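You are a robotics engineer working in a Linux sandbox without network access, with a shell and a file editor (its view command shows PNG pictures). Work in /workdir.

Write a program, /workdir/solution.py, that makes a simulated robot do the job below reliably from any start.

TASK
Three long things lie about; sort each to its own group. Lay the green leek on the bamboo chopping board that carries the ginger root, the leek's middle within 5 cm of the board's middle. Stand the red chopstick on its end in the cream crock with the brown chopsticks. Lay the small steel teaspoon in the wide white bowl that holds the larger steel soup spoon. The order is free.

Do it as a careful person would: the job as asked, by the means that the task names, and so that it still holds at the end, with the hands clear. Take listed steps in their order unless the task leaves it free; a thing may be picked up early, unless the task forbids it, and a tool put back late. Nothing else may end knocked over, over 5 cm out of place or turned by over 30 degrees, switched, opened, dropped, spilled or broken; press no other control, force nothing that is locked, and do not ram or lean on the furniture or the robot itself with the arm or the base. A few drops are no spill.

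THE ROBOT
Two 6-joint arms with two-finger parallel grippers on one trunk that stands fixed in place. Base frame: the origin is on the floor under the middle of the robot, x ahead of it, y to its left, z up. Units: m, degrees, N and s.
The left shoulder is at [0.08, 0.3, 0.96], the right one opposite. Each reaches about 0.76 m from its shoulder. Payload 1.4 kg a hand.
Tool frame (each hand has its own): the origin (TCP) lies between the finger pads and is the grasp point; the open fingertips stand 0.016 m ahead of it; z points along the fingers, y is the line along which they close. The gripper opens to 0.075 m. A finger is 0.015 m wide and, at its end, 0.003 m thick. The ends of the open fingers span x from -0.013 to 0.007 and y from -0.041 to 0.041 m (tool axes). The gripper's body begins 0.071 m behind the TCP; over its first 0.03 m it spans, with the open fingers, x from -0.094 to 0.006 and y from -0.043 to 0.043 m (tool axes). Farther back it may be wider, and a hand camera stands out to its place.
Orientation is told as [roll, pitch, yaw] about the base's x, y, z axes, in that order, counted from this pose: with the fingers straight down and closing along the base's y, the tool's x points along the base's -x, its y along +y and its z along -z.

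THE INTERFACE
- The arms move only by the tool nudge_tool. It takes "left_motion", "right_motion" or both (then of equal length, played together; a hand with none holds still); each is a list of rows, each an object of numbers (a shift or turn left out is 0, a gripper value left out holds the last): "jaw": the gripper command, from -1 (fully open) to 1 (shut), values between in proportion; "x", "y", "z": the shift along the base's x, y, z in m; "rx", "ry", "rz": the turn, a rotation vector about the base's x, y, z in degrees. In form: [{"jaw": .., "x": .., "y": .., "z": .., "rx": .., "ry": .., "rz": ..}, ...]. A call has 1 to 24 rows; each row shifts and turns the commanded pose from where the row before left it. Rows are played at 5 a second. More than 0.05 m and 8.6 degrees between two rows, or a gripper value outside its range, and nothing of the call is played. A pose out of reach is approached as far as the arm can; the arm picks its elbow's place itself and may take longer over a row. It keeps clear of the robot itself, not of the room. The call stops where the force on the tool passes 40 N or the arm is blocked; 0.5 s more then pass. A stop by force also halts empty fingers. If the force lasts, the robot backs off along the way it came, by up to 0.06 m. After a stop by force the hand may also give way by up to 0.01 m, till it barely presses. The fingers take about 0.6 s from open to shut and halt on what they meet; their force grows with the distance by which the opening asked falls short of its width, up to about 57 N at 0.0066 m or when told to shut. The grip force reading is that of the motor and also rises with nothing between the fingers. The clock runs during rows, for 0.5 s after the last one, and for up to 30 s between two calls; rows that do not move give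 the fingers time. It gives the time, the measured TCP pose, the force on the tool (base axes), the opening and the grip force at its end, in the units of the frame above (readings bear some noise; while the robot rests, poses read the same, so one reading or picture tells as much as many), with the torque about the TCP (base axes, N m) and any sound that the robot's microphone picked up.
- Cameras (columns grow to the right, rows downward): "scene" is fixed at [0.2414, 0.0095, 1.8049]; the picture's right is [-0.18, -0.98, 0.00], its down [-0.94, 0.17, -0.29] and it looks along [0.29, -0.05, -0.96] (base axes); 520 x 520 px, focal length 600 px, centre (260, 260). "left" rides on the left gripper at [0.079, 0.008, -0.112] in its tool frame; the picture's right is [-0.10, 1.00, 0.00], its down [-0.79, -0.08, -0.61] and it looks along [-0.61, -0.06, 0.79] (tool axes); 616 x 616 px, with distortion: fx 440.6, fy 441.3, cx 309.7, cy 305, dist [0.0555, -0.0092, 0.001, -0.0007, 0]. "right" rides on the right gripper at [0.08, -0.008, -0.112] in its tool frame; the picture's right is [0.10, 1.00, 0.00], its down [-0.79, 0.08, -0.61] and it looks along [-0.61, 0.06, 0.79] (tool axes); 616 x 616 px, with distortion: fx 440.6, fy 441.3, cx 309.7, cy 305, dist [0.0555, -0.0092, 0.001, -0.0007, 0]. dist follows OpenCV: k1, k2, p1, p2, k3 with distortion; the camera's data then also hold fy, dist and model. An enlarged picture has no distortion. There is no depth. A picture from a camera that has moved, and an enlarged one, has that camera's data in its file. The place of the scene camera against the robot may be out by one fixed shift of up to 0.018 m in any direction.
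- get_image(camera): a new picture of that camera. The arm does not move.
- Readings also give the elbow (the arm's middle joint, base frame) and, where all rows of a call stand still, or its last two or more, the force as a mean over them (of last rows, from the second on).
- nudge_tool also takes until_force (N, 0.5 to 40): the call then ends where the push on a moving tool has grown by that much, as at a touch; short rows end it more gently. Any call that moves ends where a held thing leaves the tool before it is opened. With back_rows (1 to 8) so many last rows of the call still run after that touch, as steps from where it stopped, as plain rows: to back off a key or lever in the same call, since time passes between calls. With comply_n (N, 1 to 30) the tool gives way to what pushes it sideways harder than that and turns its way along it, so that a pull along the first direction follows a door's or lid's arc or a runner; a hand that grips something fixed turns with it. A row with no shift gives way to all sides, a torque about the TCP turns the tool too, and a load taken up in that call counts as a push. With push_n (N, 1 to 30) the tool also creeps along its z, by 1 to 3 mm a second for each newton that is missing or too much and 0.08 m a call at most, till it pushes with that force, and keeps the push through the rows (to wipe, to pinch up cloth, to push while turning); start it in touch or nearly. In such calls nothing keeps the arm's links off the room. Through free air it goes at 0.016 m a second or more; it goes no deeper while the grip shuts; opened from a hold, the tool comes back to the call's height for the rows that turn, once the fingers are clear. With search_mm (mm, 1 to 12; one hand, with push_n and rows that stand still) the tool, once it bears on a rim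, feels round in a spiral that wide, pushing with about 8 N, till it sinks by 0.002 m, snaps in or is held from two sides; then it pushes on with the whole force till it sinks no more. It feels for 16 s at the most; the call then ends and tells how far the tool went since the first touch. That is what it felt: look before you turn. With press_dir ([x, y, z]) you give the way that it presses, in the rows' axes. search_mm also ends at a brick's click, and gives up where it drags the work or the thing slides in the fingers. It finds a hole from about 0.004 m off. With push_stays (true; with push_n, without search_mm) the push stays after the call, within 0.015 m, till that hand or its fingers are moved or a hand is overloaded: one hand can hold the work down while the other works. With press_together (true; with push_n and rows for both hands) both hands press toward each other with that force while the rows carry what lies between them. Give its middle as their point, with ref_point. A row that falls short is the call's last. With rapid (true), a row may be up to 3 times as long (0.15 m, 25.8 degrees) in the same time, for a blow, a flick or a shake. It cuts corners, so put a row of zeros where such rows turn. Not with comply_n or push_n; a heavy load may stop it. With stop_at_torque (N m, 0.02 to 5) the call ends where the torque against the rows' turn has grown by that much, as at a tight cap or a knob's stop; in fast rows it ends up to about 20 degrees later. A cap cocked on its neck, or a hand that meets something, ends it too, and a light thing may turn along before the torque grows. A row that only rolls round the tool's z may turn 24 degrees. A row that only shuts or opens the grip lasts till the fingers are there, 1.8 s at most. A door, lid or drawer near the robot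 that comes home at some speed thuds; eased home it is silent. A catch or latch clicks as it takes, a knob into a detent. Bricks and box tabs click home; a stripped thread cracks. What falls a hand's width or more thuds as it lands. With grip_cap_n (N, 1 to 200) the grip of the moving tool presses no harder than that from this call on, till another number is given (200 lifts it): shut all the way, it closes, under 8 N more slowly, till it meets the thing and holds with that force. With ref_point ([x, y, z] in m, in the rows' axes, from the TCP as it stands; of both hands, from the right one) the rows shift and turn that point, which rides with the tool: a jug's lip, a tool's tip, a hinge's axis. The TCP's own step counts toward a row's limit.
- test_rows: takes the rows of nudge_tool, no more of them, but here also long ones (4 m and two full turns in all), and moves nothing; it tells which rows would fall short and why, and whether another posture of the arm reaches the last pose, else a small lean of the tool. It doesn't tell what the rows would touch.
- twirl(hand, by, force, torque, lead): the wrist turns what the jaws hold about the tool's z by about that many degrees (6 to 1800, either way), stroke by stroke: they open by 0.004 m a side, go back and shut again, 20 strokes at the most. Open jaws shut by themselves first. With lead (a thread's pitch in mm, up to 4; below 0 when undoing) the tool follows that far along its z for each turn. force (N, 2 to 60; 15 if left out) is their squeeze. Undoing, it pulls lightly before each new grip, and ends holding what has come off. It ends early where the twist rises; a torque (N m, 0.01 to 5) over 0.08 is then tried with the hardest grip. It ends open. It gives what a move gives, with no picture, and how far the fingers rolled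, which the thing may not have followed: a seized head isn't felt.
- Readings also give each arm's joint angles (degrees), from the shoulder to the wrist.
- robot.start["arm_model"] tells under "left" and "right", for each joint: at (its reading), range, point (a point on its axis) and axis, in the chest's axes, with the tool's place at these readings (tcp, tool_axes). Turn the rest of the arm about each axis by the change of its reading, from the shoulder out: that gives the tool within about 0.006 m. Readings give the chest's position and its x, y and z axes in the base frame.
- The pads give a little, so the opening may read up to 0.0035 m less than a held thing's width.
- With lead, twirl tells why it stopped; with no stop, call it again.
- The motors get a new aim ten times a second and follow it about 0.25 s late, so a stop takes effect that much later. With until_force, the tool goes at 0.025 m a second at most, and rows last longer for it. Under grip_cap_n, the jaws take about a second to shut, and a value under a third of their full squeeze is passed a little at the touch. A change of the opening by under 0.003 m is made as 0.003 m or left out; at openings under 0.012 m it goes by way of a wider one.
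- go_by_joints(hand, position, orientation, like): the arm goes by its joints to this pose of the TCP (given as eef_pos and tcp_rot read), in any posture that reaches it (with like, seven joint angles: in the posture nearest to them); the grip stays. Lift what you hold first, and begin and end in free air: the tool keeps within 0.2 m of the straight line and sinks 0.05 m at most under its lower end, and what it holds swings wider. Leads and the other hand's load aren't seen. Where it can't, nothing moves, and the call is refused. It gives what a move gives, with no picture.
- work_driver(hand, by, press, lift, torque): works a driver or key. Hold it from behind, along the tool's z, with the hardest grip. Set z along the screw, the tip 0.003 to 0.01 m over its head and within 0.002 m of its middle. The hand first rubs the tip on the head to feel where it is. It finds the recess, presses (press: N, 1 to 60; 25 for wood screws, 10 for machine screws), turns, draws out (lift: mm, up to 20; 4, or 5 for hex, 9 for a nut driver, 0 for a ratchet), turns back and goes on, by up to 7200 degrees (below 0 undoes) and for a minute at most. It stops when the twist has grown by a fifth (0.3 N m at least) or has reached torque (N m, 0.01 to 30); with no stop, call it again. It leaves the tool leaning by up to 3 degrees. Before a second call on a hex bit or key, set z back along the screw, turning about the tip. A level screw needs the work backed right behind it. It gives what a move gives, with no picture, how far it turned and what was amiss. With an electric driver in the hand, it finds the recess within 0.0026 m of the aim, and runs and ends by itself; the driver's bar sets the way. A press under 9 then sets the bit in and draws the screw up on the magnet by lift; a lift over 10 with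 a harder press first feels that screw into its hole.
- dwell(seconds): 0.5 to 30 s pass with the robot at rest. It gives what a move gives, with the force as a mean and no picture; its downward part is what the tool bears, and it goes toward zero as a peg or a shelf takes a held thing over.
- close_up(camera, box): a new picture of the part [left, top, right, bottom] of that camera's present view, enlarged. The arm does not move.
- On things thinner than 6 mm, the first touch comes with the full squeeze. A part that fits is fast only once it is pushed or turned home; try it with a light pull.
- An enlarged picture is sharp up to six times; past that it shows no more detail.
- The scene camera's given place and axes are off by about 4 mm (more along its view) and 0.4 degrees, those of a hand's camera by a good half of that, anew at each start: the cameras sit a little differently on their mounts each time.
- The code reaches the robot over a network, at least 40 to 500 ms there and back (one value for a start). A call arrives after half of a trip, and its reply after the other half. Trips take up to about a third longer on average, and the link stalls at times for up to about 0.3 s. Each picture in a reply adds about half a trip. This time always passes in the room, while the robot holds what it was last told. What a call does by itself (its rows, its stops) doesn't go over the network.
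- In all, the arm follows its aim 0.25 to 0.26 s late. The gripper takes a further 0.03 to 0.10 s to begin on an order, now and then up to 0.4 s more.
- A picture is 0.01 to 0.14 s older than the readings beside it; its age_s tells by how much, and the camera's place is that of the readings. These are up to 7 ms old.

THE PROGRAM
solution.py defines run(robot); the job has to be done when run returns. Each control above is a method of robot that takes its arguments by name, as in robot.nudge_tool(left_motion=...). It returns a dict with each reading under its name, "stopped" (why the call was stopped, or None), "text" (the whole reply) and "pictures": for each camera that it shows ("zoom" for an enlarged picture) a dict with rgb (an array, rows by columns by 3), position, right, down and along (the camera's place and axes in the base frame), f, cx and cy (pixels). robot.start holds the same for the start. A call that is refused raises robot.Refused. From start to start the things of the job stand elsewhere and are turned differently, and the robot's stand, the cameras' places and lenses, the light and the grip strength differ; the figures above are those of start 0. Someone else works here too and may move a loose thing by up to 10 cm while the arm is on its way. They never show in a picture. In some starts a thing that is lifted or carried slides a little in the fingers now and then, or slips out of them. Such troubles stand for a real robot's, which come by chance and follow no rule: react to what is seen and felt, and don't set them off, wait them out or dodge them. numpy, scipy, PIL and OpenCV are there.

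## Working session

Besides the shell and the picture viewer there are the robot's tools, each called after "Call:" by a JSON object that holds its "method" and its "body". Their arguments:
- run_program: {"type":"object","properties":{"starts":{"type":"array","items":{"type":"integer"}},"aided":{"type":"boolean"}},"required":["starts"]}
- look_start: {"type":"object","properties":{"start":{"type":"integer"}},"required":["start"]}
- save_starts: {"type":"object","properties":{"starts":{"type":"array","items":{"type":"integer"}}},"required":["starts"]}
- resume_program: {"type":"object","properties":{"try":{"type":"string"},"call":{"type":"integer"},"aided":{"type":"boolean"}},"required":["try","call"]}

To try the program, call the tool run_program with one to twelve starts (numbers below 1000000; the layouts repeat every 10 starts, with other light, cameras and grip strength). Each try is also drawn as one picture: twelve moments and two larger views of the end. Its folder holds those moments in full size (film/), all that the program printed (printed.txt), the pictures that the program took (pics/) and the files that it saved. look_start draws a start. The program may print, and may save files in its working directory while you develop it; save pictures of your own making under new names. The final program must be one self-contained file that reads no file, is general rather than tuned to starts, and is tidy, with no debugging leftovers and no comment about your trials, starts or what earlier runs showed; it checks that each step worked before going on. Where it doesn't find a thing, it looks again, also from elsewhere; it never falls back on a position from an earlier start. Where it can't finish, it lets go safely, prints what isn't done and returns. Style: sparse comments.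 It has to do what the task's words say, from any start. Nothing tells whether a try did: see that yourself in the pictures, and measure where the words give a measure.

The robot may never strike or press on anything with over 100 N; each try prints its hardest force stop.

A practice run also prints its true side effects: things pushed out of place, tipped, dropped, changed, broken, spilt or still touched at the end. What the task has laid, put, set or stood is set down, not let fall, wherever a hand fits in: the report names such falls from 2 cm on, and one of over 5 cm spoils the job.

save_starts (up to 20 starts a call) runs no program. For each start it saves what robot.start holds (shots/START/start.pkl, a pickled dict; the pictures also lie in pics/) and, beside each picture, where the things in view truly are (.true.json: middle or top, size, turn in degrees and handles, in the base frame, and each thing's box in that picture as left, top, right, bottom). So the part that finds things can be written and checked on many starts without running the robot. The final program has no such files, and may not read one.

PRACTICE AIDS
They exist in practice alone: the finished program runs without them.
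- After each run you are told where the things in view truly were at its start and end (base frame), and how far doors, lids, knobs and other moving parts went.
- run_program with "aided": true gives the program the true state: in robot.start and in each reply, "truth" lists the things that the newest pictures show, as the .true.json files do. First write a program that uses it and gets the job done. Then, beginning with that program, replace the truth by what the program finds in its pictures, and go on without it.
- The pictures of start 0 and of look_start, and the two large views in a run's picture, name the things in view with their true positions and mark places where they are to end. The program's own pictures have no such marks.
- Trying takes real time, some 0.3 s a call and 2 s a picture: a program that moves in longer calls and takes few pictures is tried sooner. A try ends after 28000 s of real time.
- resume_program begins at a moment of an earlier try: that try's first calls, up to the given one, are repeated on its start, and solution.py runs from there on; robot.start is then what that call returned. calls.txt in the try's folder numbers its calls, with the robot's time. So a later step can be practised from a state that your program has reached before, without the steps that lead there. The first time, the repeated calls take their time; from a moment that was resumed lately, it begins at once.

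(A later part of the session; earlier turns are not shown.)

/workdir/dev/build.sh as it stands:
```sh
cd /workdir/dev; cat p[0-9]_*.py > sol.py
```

Call:
{"method": "run_program", "body": {"starts": [60,61,62,63,64,65,66,67,68,69], "aided": true}}

```text
start 60: the program ran to its end; ended at 355 s after 160 calls; force stops 0; side effects: none; picture: runs/021_start60/film.png
truly, at the start (base frame, m): leek middle [0.611, 0.136, 0.829], turned -90.0 degrees; bamboo chopping board middle [0.504, 0.195, 0.809], turned -90.0 degrees; bamboo chopstick middle [0.545, -0.01, 0.803], turned 0.0 degrees; teaspoon middle [0.475, -0.069, 0.807], turned -155.0 degrees; noodle bowl middle [0.47, -0.22, 0.842], turned -90.0 degrees; ginger root middle [0.42, 0.32, 0.829], turned -90.0 degrees; soup spoon middle [0.446, -0.223, 0.889], turned -91.0 degrees; small rice bowl middle [0.677, 0.251, 0.828], turned -110.0 degrees; piece of raw pork middle [0.681, 0.252, 0.824]; top drawer middle [0.568, -0.272, 0.678], slid to 0.0 (shut 0.0, open 0.475); lettuce leaf middle [0.58, 0.533, 0.714], turned 138.0 degrees; tomato middle [0.656, -0.363, 0.826]; lettuce leaf middle [0.591, 0.542, 0.684], turned -43.0 degrees; kitchen scale tare button middle [0.678, -0.286, 0.819], slid to -0.0 (shut 0.0, open 0.002); lettuce leaf middle [0.614, 0.567, 0.714], turned -43.0 degrees; lettuce leaf middle [0.615, 0.566, 0.698], turned -133.0 degrees
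truly, at the end (base frame, m): leek middle [0.506, 0.192, 0.829], turned -92.0 degrees; bamboo chopping board middle [0.504, 0.196, 0.809], turned -90.0 degrees; bamboo chopstick middle [0.682, -0.051, 0.928], turned -159.0 degrees; teaspoon middle [0.483, -0.195, 0.847], turned -107.0 degrees; noodle bowl middle [0.47, -0.22, 0.842], turned -90.0 degrees; ginger root middle [0.42, 0.32, 0.829], turned -90.0 degrees; soup spoon middle [0.446, -0.223, 0.889], turned -91.0 degrees
truly, parts that move: top drawer slides from 0 (shut) to 475 (open) mm: 0 at the start, 0 to 0 on the way, 0 at the end; kitchen scale tare button slides from 0 (shut) to 2 (open) mm: -0 at the start, -0 to -0 on the way, -0 at the end

start 61: the program ran to its end; ended at 357 s after 150 calls; force stops 0; side effects: none; picture: runs/021_start61/film.png
truly, at the start (base frame, m): leek middle [0.561, 0.186, 0.829], turned -90.0 degrees; bamboo chopping board middle [0.454, 0.245, 0.809], turned -90.0 degrees; bamboo chopstick middle [0.495, 0.04, 0.803], turned 0.0 degrees; crock top [0.67, 0.01, 0.81], turned -90.0 degrees; teaspoon middle [0.398, -0.006, 0.807], turned 8.0 degrees; noodle bowl middle [0.42, -0.17, 0.842], turned -90.0 degrees; ginger root middle [0.37, 0.37, 0.829], turned -90.0 degrees; soup spoon middle [0.396, -0.173, 0.889], turned -91.0 degrees; small rice bowl middle [0.627, 0.301, 0.828], turned -110.0 degrees; piece of raw pork middle [0.631, 0.302, 0.824]; top drawer middle [0.518, -0.222, 0.678], slid to 0.0 (shut 0.0, open 0.475); tomato middle [0.606, -0.313, 0.826]; tomato middle [0.602, -0.412, 0.826]; kitchen scale tare button middle [0.628, -0.236, 0.819], slid to -0.0 (shut 0.0, open 0.002); garlic bulb middle [0.585, -0.485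, 0.826], turned -70.0 degrees; lettuce leaf middle [0.53, 0.583, 0.714], turned 138.0 degrees
truly, at the end (base frame, m): leek middle [0.456, 0.241, 0.829], turned -91.0 degrees; bamboo chopping board middle [0.454, 0.245, 0.809], turned -90.0 degrees; bamboo chopstick middle [0.633, 0.024, 0.928], turned 154.0 degrees; crock top [0.67, 0.01, 0.81], turned -90.0 degrees; teaspoon middle [0.423, -0.142, 0.847], turned -88.0 degrees; noodle bowl middle [0.42, -0.17, 0.842], turned -90.0 degrees; ginger root middle [0.37, 0.37, 0.829], turned -90.0 degrees; soup spoon middle [0.396, -0.173, 0.889], turned -91.0 degrees; garlic bulb middle [0.585, -0.485, 0.826], turned -70.0 degrees; tomato middle [0.602, -0.412, 0.826]
truly, parts that move: top drawer slides from 0 (shut) to 475 (open) mm: 0 at the start, 0 to 0 on the way, 0 at the end; kitchen scale tare button slides from 0 (shut) to 2 (open) mm: -0 at the start, -0 to -0 on the way, -0 at the end; oil jug lid turns from 0 (shut) to 85 (open) degrees: -0 at the start, -0 to -0 on the way, -0 at the end

start 62: the program ran to its end; ended at 354 s after 153 calls; force stops 0; side effects: none; picture: runs/021_start62/film.png
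truly, at the start (base frame, m): leek middle [0.611, 0.136, 0.829], turned -90.0 degrees; bamboo chopping board middle [0.504, 0.195, 0.809], turned -90.0 degrees; bamboo chopstick middle [0.545, -0.01, 0.803], turned 0.0 degrees; teaspoon middle [0.466, -0.074, 0.807], turned 15.0 degrees; noodle bowl middle [0.47, -0.22, 0.842], turned -90.0 degrees; ginger root middle [0.42, 0.32, 0.829], turned -90.0 degrees; soup spoon middle [0.446, -0.223, 0.889], turned -91.0 degrees; small rice bowl middle [0.677, 0.251, 0.828], turned -110.0 degrees; piece of raw pork middle [0.681, 0.252, 0.824]; top drawer middle [0.568, -0.272, 0.678], slid to 0.0 (shut 0.0, open 0.475); lettuce leaf middle [0.58, 0.533, 0.714], turned 138.0 degrees; tomato middle [0.656, -0.363, 0.826]; lettuce leaf middle [0.591, 0.542, 0.684], turned -43.0 degrees; kitchen scale tare button middle [0.678, -0.286, 0.819], slid to -0.0 (shut 0.0, open 0.002); lettuce leaf middle [0.614, 0.567, 0.714], turned -43.0 degrees; lettuce leaf middle [0.615, 0.566, 0.698], turned -133.0 degrees
truly, at the end (base frame, m): leek middle [0.503, 0.195, 0.829], turned -92.0 degrees; bamboo chopping board middle [0.504, 0.196, 0.809], turned -90.0 degrees; bamboo chopstick middle [0.687, -0.062, 0.928], turned -152.0 degrees; teaspoon middle [0.494, -0.218, 0.861], turned 112.0 degrees; noodle bowl middle [0.47, -0.22, 0.842], turned -90.0 degrees; ginger root middle [0.42, 0.32, 0.829], turned -90.0 degrees; soup spoon middle [0.446, -0.223, 0.889], turned -91.0 degrees
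truly, parts that move: top drawer slides from 0 (shut) to 475 (open) mm: 0 at the start, 0 to 0 on the way, 0 at the end; kitchen scale tare button slides from 0 (shut) to 2 (open) mm: -0 at the start, -0 to -0 on the way, -0 at the end

start 63: the program ran to its end; ended at 382 s after 160 calls; force stops 0; side effects: none; picture: runs/021_start63/film.png
truly, at the start (base frame, m): leek middle [0.611, 0.186, 0.829], turned -90.0 degrees; bamboo chopping board middle [0.504, 0.245, 0.809], turned -90.0 degrees; bamboo chopstick middle [0.545, 0.04, 0.803], turned 0.0 degrees; crock top [0.72, 0.01, 0.81], turned -90.0 degrees; teaspoon middle [0.431, -0.021, 0.807], turned 23.0 degrees; noodle bowl middle [0.47, -0.17, 0.842], turned -90.0 degrees; ginger root middle [0.42, 0.37, 0.829], turned -90.0 degrees; scrap of leek skin middle [0.34, 0.223, 0.801], turned -85.0 degrees; soup spoon middle [0.446, -0.173, 0.889], turned -91.0 degrees; small rice bowl middle [0.677, 0.301, 0.828], turned -110.0 degrees; piece of raw pork middle [0.681, 0.302, 0.824]; top drawer middle [0.568, -0.222, 0.678], slid to 0.0 (shut 0.0, open 0.475); tomato middle [0.656, -0.313, 0.826]; tomato middle [0.652, -0.412, 0.826]; lettuce leaf middle [0.58, 0.583, 0.714], turned 138.0 degrees; kitchen scale tare button middle [0.678, -0.236, 0.819], slid to -0.0 (shut 0.0, open 0.002)
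truly, at the end (base frame, m): leek middle [0.505, 0.247, 0.829], turned -91.0 degrees; bamboo chopping board middle [0.504, 0.245, 0.809], turned -90.0 degrees; bamboo chopstick middle [0.683, 0.024, 0.928], turned 158.0 degrees; crock top [0.72, 0.01, 0.81], turned -90.0 degrees; teaspoon middle [0.478, -0.138, 0.849], turned -81.0 degrees; noodle bowl middle [0.47, -0.17, 0.842], turned -90.0 degrees; ginger root middle [0.42, 0.37, 0.829], turned -90.0 degrees; soup spoon middle [0.446, -0.173, 0.889], turned -91.0 degrees; garlic bulb middle [0.635, -0.485, 0.826], turned -70.0 degrees
truly, parts that move: top drawer slides from 0 (shut) to 475 (open) mm: 0 at the start, 0 to 0 on the way, 0 at the end; kitchen scale tare button slides from 0 (shut) to 2 (open) mm: -0 at the start, -0 to -0 on the way, -0 at the end; oil jug lid turns from 0 (shut) to 85 (open) degrees: -0 at the start, -0 to -0 on the way, -0 at the end

start 64: the program ran to its end; ended at 448 s after 180 calls; force stops 0; side effects: none; picture: runs/021_start64/film.png
truly, at the start (base frame, m): leek middle [0.524, 0.078, 0.829], turned -91.0 degrees; bamboo chopping board middle [0.418, 0.139, 0.809], turned -91.0 degrees; bamboo chopstick middle [0.495, -0.06, 0.803], turned 0.0 degrees; crock top [0.67, -0.09, 0.81], turned -90.0 degrees; teaspoon middle [0.354, -0.123, 0.807], turned 12.0 degrees; noodle bowl middle [0.42, -0.27, 0.842], turned -90.0 degrees; ginger root middle [0.337, 0.265, 0.829], turned -91.0 degrees; soup spoon middle [0.396, -0.273, 0.889], turned -91.0 degrees; small rice bowl middle [0.627, 0.201, 0.828], turned -110.0 degrees; piece of raw pork middle [0.631, 0.202, 0.824]; lettuce leaf middle [0.53, 0.483, 0.714], turned 138.0 degrees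; top drawer middle [0.518, -0.322, 0.678], slid to 0.0 (shut 0.0, open 0.475); lettuce leaf middle [0.541, 0.492, 0.684], turned -43.0 degrees; lettuce leaf middle [0.564, 0.517, 0.714], turned -43.0 degrees; lettuce leaf middle [0.604, 0.48, 0.698], turned 47.0 degrees; yellow draining basket middle [0.565, 0.517, 0.689], turned -43.0 degrees
truly, at the end (base frame, m): leek middle [0.422, 0.141, 0.829], turned -92.0 degrees; bamboo chopping board middle [0.418, 0.139, 0.809], turned -91.0 degrees; bamboo chopstick middle [0.632, -0.101, 0.928], turned -161.0 degrees; crock top [0.67, -0.09, 0.81], turned -90.0 degrees; teaspoon middle [0.424, -0.299, 0.847], turned 86.0 degrees; noodle bowl middle [0.42, -0.27, 0.842], turned -90.0 degrees; soup spoon middle [0.396, -0.273, 0.889], turned -91.0 degrees; ginger root middle [0.337, 0.265, 0.829], turned -91.0 degrees; garlic bulb middle [0.585, -0.585, 0.826], turned -70.0 degrees; tomato middle [0.602, -0.512, 0.826]; lettuce leaf middle [0.53, 0.483, 0.714], turned 138.0 degrees; tomato middle [0.606, -0.413, 0.826]
truly, parts that move: top drawer slides from 0 (shut) to 475 (open) mm: 0 at the start, 0 to 0 on the way, 0 at the end; kitchen scale tare button slides from 0 (shut) to 2 (open) mm: -0 at the start, -0 to -0 on the way, -0 at the end; second drawer slides from 0 (shut) to 475 (open) mm: 0 at the start, 0 to 0 on the way, 0 at the end
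the teaspoon slipped out of the fingers

start 65: the program ran to its end; ended at 390 s after 181 calls; force stops 0; side effects: none; picture: runs/021_start65/film.png
truly, at the start (base frame, m): leek middle [0.561, 0.136, 0.829], turned -90.0 degrees; bamboo chopping board middle [0.454, 0.195, 0.809], turned -90.0 degrees; bamboo chopstick middle [0.495, -0.01, 0.803], turned 0.0 degrees; teaspoon middle [0.402, -0.081, 0.807], turned -176.0 degrees; noodle bowl middle [0.42, -0.22, 0.842], turned -90.0 degrees; ginger root middle [0.37, 0.32, 0.829], turned -90.0 degrees; soup spoon middle [0.396, -0.223, 0.889], turned -91.0 degrees; small rice bowl middle [0.627, 0.251, 0.828], turned -110.0 degrees; piece of raw pork middle [0.631, 0.252, 0.824]; top drawer middle [0.518, -0.272, 0.678], slid to 0.0 (shut 0.0, open 0.475); tomato middle [0.606, -0.363, 0.826]; lettuce leaf middle [0.53, 0.533, 0.714], turned 138.0 degrees; kitchen scale tare button middle [0.628, -0.286, 0.819], slid to -0.0 (shut 0.0, open 0.002); lettuce leaf middle [0.541, 0.542, 0.684], turned -43.0 degrees; lettuce leaf middle [0.564, 0.567, 0.714], turned -43.0 degrees; lettuce leaf middle [0.604, 0.53, 0.698], turned 47.0 degrees
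truly, at the end (base frame, m): leek middle [0.458, 0.192, 0.829], turned -92.0 degrees; bamboo chopping board middle [0.453, 0.195, 0.809], turned -90.0 degrees; bamboo chopstick middle [0.633, -0.052, 0.927], turned -161.0 degrees; teaspoon middle [0.431, -0.246, 0.847], turned 105.0 degrees; noodle bowl middle [0.42, -0.22, 0.842], turned -90.0 degrees; ginger root middle [0.37, 0.32, 0.829], turned -90.0 degrees; soup spoon middle [0.396, -0.223, 0.889], turned -91.0 degrees; garlic bulb middle [0.585, -0.535, 0.826], turned -70.0 degrees; lettuce leaf middle [0.53, 0.533, 0.714], turned 138.0 degrees; lettuce leaf middle [0.525, 0.603, 0.698], turned 47.0 degrees; tomato middle [0.602, -0.462, 0.826]; lettuce leaf middle [0.564, 0.567, 0.714], turned -43.0 degrees; lettuce leaf middle [0.541, 0.542, 0.684], turned -43.0 degrees
truly, parts that move: top drawer slides from 0 (shut) to 475 (open) mm: 0 at the start, 0 to 0 on the way, 0 at the end; kitchen scale tare button slides from 0 (shut) to 2 (open) mm: -0 at the start, -0 to -0 on the way, -0 at the end; second drawer slides from 0 (shut) to 475 (open) mm: 0 at the start, 0 to 0 on the way, 0 at the end
the leek slipped out of the fingers

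start 66: the program ran to its end; ended at 357 s after 155 calls; force stops 0; side effects: none; picture: runs/021_start66/film.png
truly, at the start (base frame, m): leek middle [0.561, 0.136, 0.829], turned -90.0 degrees; bamboo chopping board middle [0.454, 0.195, 0.809], turned -90.0 degrees; bamboo chopstick middle [0.495, -0.01, 0.803], turned 0.0 degrees; teaspoon middle [0.36, -0.056, 0.807], turned -10.0 degrees; noodle bowl middle [0.42, -0.22, 0.842], turned -90.0 degrees; ginger root middle [0.37, 0.32, 0.829], turned -90.0 degrees; soup spoon middle [0.396, -0.223, 0.889], turned -91.0 degrees; small rice bowl middle [0.627, 0.251, 0.828], turned -110.0 degrees; piece of raw pork middle [0.631, 0.252, 0.824]; top drawer middle [0.518, -0.272, 0.678], slid to 0.0 (shut 0.0, open 0.475); tomato middle [0.606, -0.363, 0.826]; lettuce leaf middle [0.53, 0.533, 0.714], turned 138.0 degrees; kitchen scale tare button middle [0.628, -0.286, 0.819], slid to -0.0 (shut 0.0, open 0.002); tomato middle [0.602, -0.462, 0.826]; lettuce leaf middle [0.541, 0.542, 0.684], turned -43.0 degrees; lettuce leaf middle [0.564, 0.567, 0.714], turned -43.0 degrees
truly, at the end (base frame, m): leek middle [0.457, 0.19, 0.829], turned -91.0 degrees; bamboo chopping board middle [0.454, 0.195, 0.809], turned -90.0 degrees; bamboo chopstick middle [0.635, -0.057, 0.928], turned -159.0 degrees; teaspoon middle [0.428, -0.192, 0.848], turned -91.0 degrees; noodle bowl middle [0.42, -0.22, 0.842], turned -90.0 degrees; ginger root middle [0.37, 0.32, 0.829], turned -90.0 degrees; soup spoon middle [0.396, -0.223, 0.889], turned -91.0 degrees; garlic bulb middle [0.585, -0.535, 0.826], turned -70.0 degrees; lettuce leaf middle [0.53, 0.533, 0.714], turned 138.0 degrees; lettuce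 leaf middle [0.525, 0.603, 0.698], turned 47.0 degrees; tomato middle [0.602, -0.462, 0.826]; lettuce leaf middle [0.564, 0.567, 0.714], turned -43.0 degrees; lettuce leaf middle [0.541, 0.542, 0.684], turned -43.0 degrees
truly, parts that move: top drawer slides from 0 (shut) to 475 (open) mm: 0 at the start, 0 to 0 on the way, 0 at the end; kitchen scale tare button slides from 0 (shut) to 2 (open) mm: -0 at the start, -0 to -0 on the way, -0 at the end; second drawer slides from 0 (shut) to 475 (open) mm: 0 at the start, 0 to 0 on the way, 0 at the end

start 67: the program ran to its end; ended at 350 s after 156 calls; force stops 0; side effects: none; picture: runs/021_start67/film.png
truly, at the start (base frame, m): leek middle [0.561, 0.086, 0.829], turned -90.0 degrees; bamboo chopping board middle [0.454, 0.145, 0.809], turned -90.0 degrees; bamboo chopstick middle [0.495, -0.06, 0.803], turned 0.0 degrees; crock top [0.67, -0.09, 0.81], turned -90.0 degrees; teaspoon middle [0.401, -0.146, 0.807], turned 180.0 degrees; noodle bowl middle [0.42, -0.27, 0.842], turned -90.0 degrees; ginger root middle [0.37, 0.27, 0.829], turned -90.0 degrees; soup spoon middle [0.396, -0.273, 0.889], turned -91.0 degrees; small rice bowl middle [0.627, 0.201, 0.828], turned -110.0 degrees; piece of raw pork middle [0.631, 0.202, 0.824]; lettuce leaf middle [0.53, 0.483, 0.714], turned 138.0 degrees; top drawer middle [0.518, -0.322, 0.678], slid to 0.0 (shut 0.0, open 0.475); lettuce leaf middle [0.541, 0.492, 0.684], turned -43.0 degrees; lettuce leaf middle [0.564, 0.517, 0.714], turned -43.0 degrees; lettuce leaf middle [0.604, 0.48, 0.698], turned 47.0 degrees; yellow draining basket middle [0.565, 0.517, 0.689], turned -43.0 degrees
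truly, at the end (base frame, m): leek middle [0.457, 0.14, 0.829], turned -92.0 degrees; bamboo chopping board middle [0.454, 0.145, 0.809], turned -90.0 degrees; crock top [0.67, -0.09, 0.81], turned -90.0 degrees; teaspoon middle [0.441, -0.279, 0.859], turned 95.0 degrees; noodle bowl middle [0.42, -0.27, 0.842], turned -90.0 degrees; soup spoon middle [0.396, -0.273, 0.889], turned -91.0 degrees; ginger root middle [0.37, 0.27, 0.829], turned -90.0 degrees; garlic bulb middle [0.585, -0.585, 0.826], turned -70.0 degrees; tomato middle [0.602, -0.512, 0.826]; lettuce leaf middle [0.53, 0.483, 0.714], turned 138.0 degrees; lettuce leaf middle [0.525, 0.553, 0.698], turned 47.0 degrees; tomato middle [0.606, -0.413, 0.826]
truly, parts that move: top drawer slides from 0 (shut) to 475 (open) mm: 0 at the start, 0 to 0 on the way, 0 at the end; kitchen scale tare button slides from 0 (shut) to 2 (open) mm: -0 at the start, -0 to -0 on the way, -0 at the end

start 68: the program ran to its end; ended at 351 s after 158 calls; force stops 0; side effects: none; picture: runs/021_start68/film.png
truly, at the start (base frame, m): leek middle [0.561, 0.186, 0.829], turned -90.0 degrees; bamboo chopping board middle [0.454, 0.245, 0.809], turned -90.0 degrees; bamboo chopstick middle [0.495, 0.04, 0.803], turned 0.0 degrees; crock top [0.67, 0.01, 0.81], turned -90.0 degrees; teaspoon middle [0.342, -0.027, 0.807], turned 163.0 degrees; noodle bowl middle [0.42, -0.17, 0.842], turned -90.0 degrees; ginger root middle [0.37, 0.37, 0.829], turned -90.0 degrees; soup spoon middle [0.396, -0.173, 0.889], turned -91.0 degrees; small rice bowl middle [0.627, 0.301, 0.828], turned -110.0 degrees; piece of raw pork middle [0.631, 0.302, 0.824]; tomato middle [0.606, -0.313, 0.826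]; top drawer middle [0.518, -0.222, 0.678], slid to 0.0 (shut 0.0, open 0.475); tomato middle [0.602, -0.412, 0.826]; kitchen scale tare button middle [0.628, -0.236, 0.819], slid to -0.0 (shut 0.0, open 0.002); garlic bulb middle [0.585, -0.485, 0.826], turned -70.0 degrees; lettuce leaf middle [0.53, 0.583, 0.714], turned 138.0 degrees
truly, at the end (base frame, m): leek middle [0.456, 0.244, 0.829], turned -92.0 degrees; bamboo chopping board middle [0.454, 0.245, 0.809], turned -90.0 degrees; bamboo chopstick middle [0.633, 0.022, 0.927], turned 155.0 degrees; crock top [0.67, 0.01, 0.81], turned -90.0 degrees; teaspoon middle [0.433, -0.174, 0.859], turned 88.0 degrees; noodle bowl middle [0.42, -0.17, 0.842], turned -90.0 degrees; ginger root middle [0.37, 0.37, 0.829], turned -90.0 degrees; soup spoon middle [0.396, -0.173, 0.889], turned -91.0 degrees; garlic bulb middle [0.585, -0.485, 0.826], turned -70.0 degrees; lettuce leaf middle [0.53, 0.583, 0.714], turned 138.0 degrees; tomato middle [0.602, -0.412, 0.826]
truly, parts that move: top drawer slides from 0 (shut) to 475 (open) mm: 0 at the start, 0 to 0 on the way, 0 at the end; kitchen scale tare button slides from 0 (shut) to 2 (open) mm: -0 at the start, -0 to -0 on the way, -0 at the end; oil jug lid turns from 0 (shut) to 85 (open) degrees: -0 at the start, -0 to -0 on the way, -0 at the end

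start 69: the program ran to its end; ended at 387 s after 161 calls; force stops 0; side effects: none; picture: runs/021_start69/film.png
truly, at the start (base frame, m): leek middle [0.611, 0.136, 0.829], turned -90.0 degrees; bamboo chopping board middle [0.504, 0.195, 0.809], turned -90.0 degrees; bamboo chopstick middle [0.545, -0.01, 0.803], turned 0.0 degrees; teaspoon middle [0.476, -0.082, 0.807], turned -6.0 degrees; noodle bowl middle [0.47, -0.22, 0.842], turned -90.0 degrees; ginger root middle [0.42, 0.32, 0.829], turned -90.0 degrees; soup spoon middle [0.446, -0.223, 0.889], turned -91.0 degrees; scrap of leek skin middle [0.34, 0.173, 0.801], turned -85.0 degrees; small rice bowl middle [0.677, 0.251, 0.828], turned -110.0 degrees; piece of raw pork middle [0.681, 0.252, 0.824]; top drawer middle [0.568, -0.272, 0.678], slid to 0.0 (shut 0.0, open 0.475); lettuce leaf middle [0.58, 0.533, 0.714], turned 138.0 degrees; tomato middle [0.656, -0.363, 0.826]; lettuce leaf middle [0.591, 0.542, 0.684], turned -43.0 degrees; kitchen scale tare button middle [0.678, -0.286, 0.819], slid to -0.0 (shut 0.0, open 0.002); lettuce leaf middle [0.614, 0.567, 0.714], turned -43.0 degrees
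truly, at the end (base frame, m): leek middle [0.508, 0.192, 0.829], turned -92.0 degrees; bamboo chopping board middle [0.504, 0.195, 0.809], turned -90.0 degrees; bamboo chopstick middle [0.685, -0.057, 0.927], turned -150.0 degrees; teaspoon middle [0.484, -0.245, 0.847], turned 134.0 degrees; noodle bowl middle [0.47, -0.22, 0.842], turned -90.0 degrees; ginger root middle [0.42, 0.32, 0.829], turned -90.0 degrees; soup spoon middle [0.446, -0.223, 0.889], turned -91.0 degrees; garlic bulb middle [0.635, -0.535, 0.826], turned -70.0 degrees; lettuce leaf middle [0.58, 0.533, 0.714], turned 138.0 degrees
truly, parts that move: top drawer slides from 0 (shut) to 475 (open) mm: 0 at the start, 0 to 0 on the way, 0 at the end; kitchen scale tare button slides from 0 (shut) to 2 (open) mm: -0 at the start, -0 to -0 on the way, -0 at the end; salt jar lid turns from 0 (shut) to 85 (open) degrees: -0 at the start, -0 to -0 on the way, -0 at the end
```

```bash
cd /workdir/dev; ls ../runs/021_start67/pics | tail -14; grep -n "PRINT" -B7 -A3 ../runs/021_start64/log.txt | cut -c1-200;  grep -n "PRINT" -B7 -A3 ../runs/021_start65/log.txt | cut -c1-200; grep -E "chopstick's end|chopstick \[" ../runs/021_start67/log.txt | cut -c1-170
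```

```text
176_zoom.json
176_zoom.png
177_zoom.json
177_zoom.png
178_zoom.json
178_zoom.png
179_zoom.json
179_zoom.png
180_zoom.json
180_zoom.png
181_zoom.json
181_zoom.png
182_zoom.json
182_zoom.png
47-  #31 t92 r n7 d(2 -4 -14) -> (338.9 -127.1 817.6) F[-1, 0, 7] w24.4 g0  miss(0.6 0.5 9.4)
48-  #32 t94 r n4 d(0 0 0) jaw1.00 -> (339.8 -124.8 816.4) F[-1, 2, 6] w6.0 g30 
49-  #33 pic right TRUE teaspoon [354, -121, 807] y12.0 t1
50-    look right fixes5 (335.7 -126.2 820.7) h11 t0 l-8
51-    hold (20.7 0.0 -14.2) h0.0 p0.4 r0
52-lift right 
53-  #34 t100 r n12 d(2 9 107) -> (339.6 -123.0 893.5) F[0, -1, 0] w0.0 g44 !! stopped in row 9 (right hand): the held thing left the tool; the commanded pose is now the measured one
54:PRINT the teaspoon slipped out of the fingers
55-survey 
56-  #36 t104 r n5 d(-4 11 8) -> (334.7 -112.3 904.3) F[-3, -3, 0] w0.0 g44  miss(-0.4 -0.1 0.6)
57-  #37 t109 r n21 d(-107 -429 89) -> (230.2 -541.0 996.3) F[1, 1, 2] w0.0 g45  miss(-0.1 1.5 0.7)
213-  #136 t316 l n6 d(-3 -0 -12) -> (559.3 136.3 838.0) F[2, 0, 3] w40.0 g1  miss(1.3 -1.9 3.4)
214-  #137 t318 l n4 d(0 0 0) jaw1.00 -> (558.5 136.6 837.3) F[-6, 0, 2] w21.8 g32 
215-  #138 pic left TRUE leek [563, 136, 829] y-90.0 t0
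216-    look left fixes10 (572.1 128.7 838.1) h92 t-0 l-5
217-    hold (2.1 0.0 -8.8) h180.0 p0.2 r0
218-lift left 
219-  #139 t323 l n8 d(-17 9 45) -> (538.9 145.1 867.5) F[-2, 0, -1] w0.0 g5 !! stopped in row 8 (left hand): the held thing left the tool; the commanded pose is now the measured one
220:PRINT the leek slipped out of the fingers
221-survey 
222-  #141 t326 l n6 d(13 -9 14) -> (554.3 138.5 887.0) F[-8, 2, -1] w0.0 g6  miss(0.8 -0.4 2.3)
223-  #142 t332 l n23 d(-338 419 116) -> (215.8 557.8 996.3) F[2, 3, 1] w0.0 g5  miss(1.4 1.6 0.2)
  #5 pic scene TRUE leek [561, 86, 829] y-90.0 t0; ing board [454, 145, 809] y-90.0 t0; chopstick [495, -60, 803] y0.0 t0; teaspoon [401, -146, 807] y180.0 t0; odle bowl 
  #63 pic right TRUE chopstick [495, -60, 803] y0.0 t6
  #71 pic scene TRUE chopstick [374, -61, 803] y0.0 t0
  #95 pic right TRUE chopstick [374, -60, 803] y0.0 t0
  #97 pic left TRUE chopstick [373, -60, 837] y0.0 t1
  #100 pic left TRUE chopstick [575, -118, 1077] y-161.0 t98
    fit chopstick's end 0.96 d(-2.0 2.0 -0.0) h-0.0 p0.0 r0
  #102 pic left TRUE chopstick [641, -94, 1079] y-161.0 t98
    fit chopstick's end 0.97 d(-1.0 -2.0 0.0) h0.1 p0.0 r-0
  #109 pic left TRUE chopstick [632, -101, 928] y-155.0 t103
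    fit chopstick's end 0.91 d(-34.9 -66.5 0.0) h13.1 p0.0 r-0
```

View /workdir/runs/021_start67/film.png

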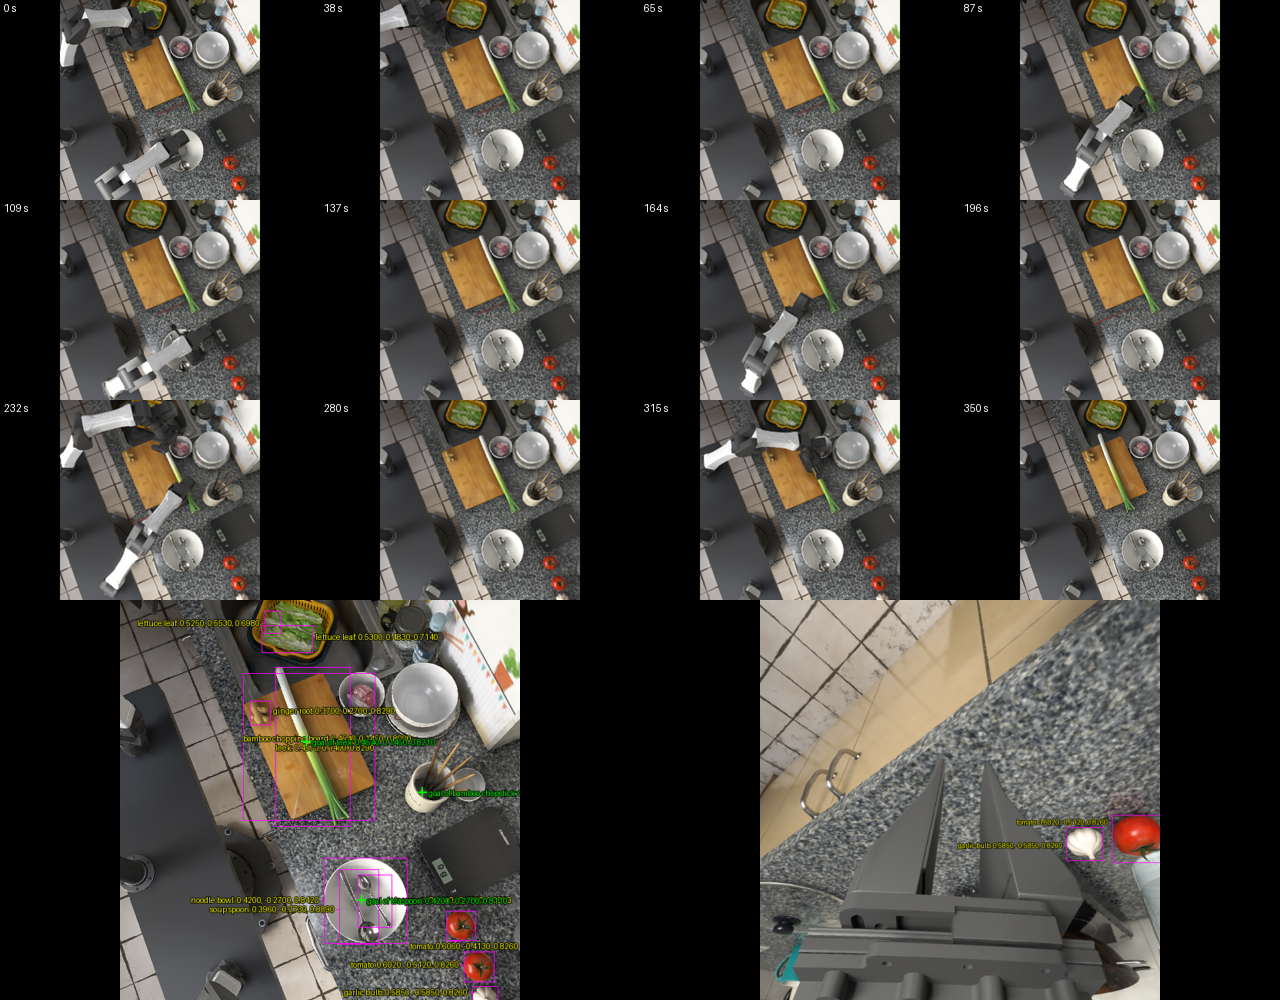

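```bash
cd /workdir/dev; sh build.sh; cp sol.py ../solution.py; cd ..; python -B -c "import solution"; grep -nE "truth|open\(['\"]|pickle|_LOG" solution.py; md5sum solution.py; wc -l solution.py
```

```text
1f1a4dd5f07bdc23234e02d850007007  solution.py
1364 solution.py
```

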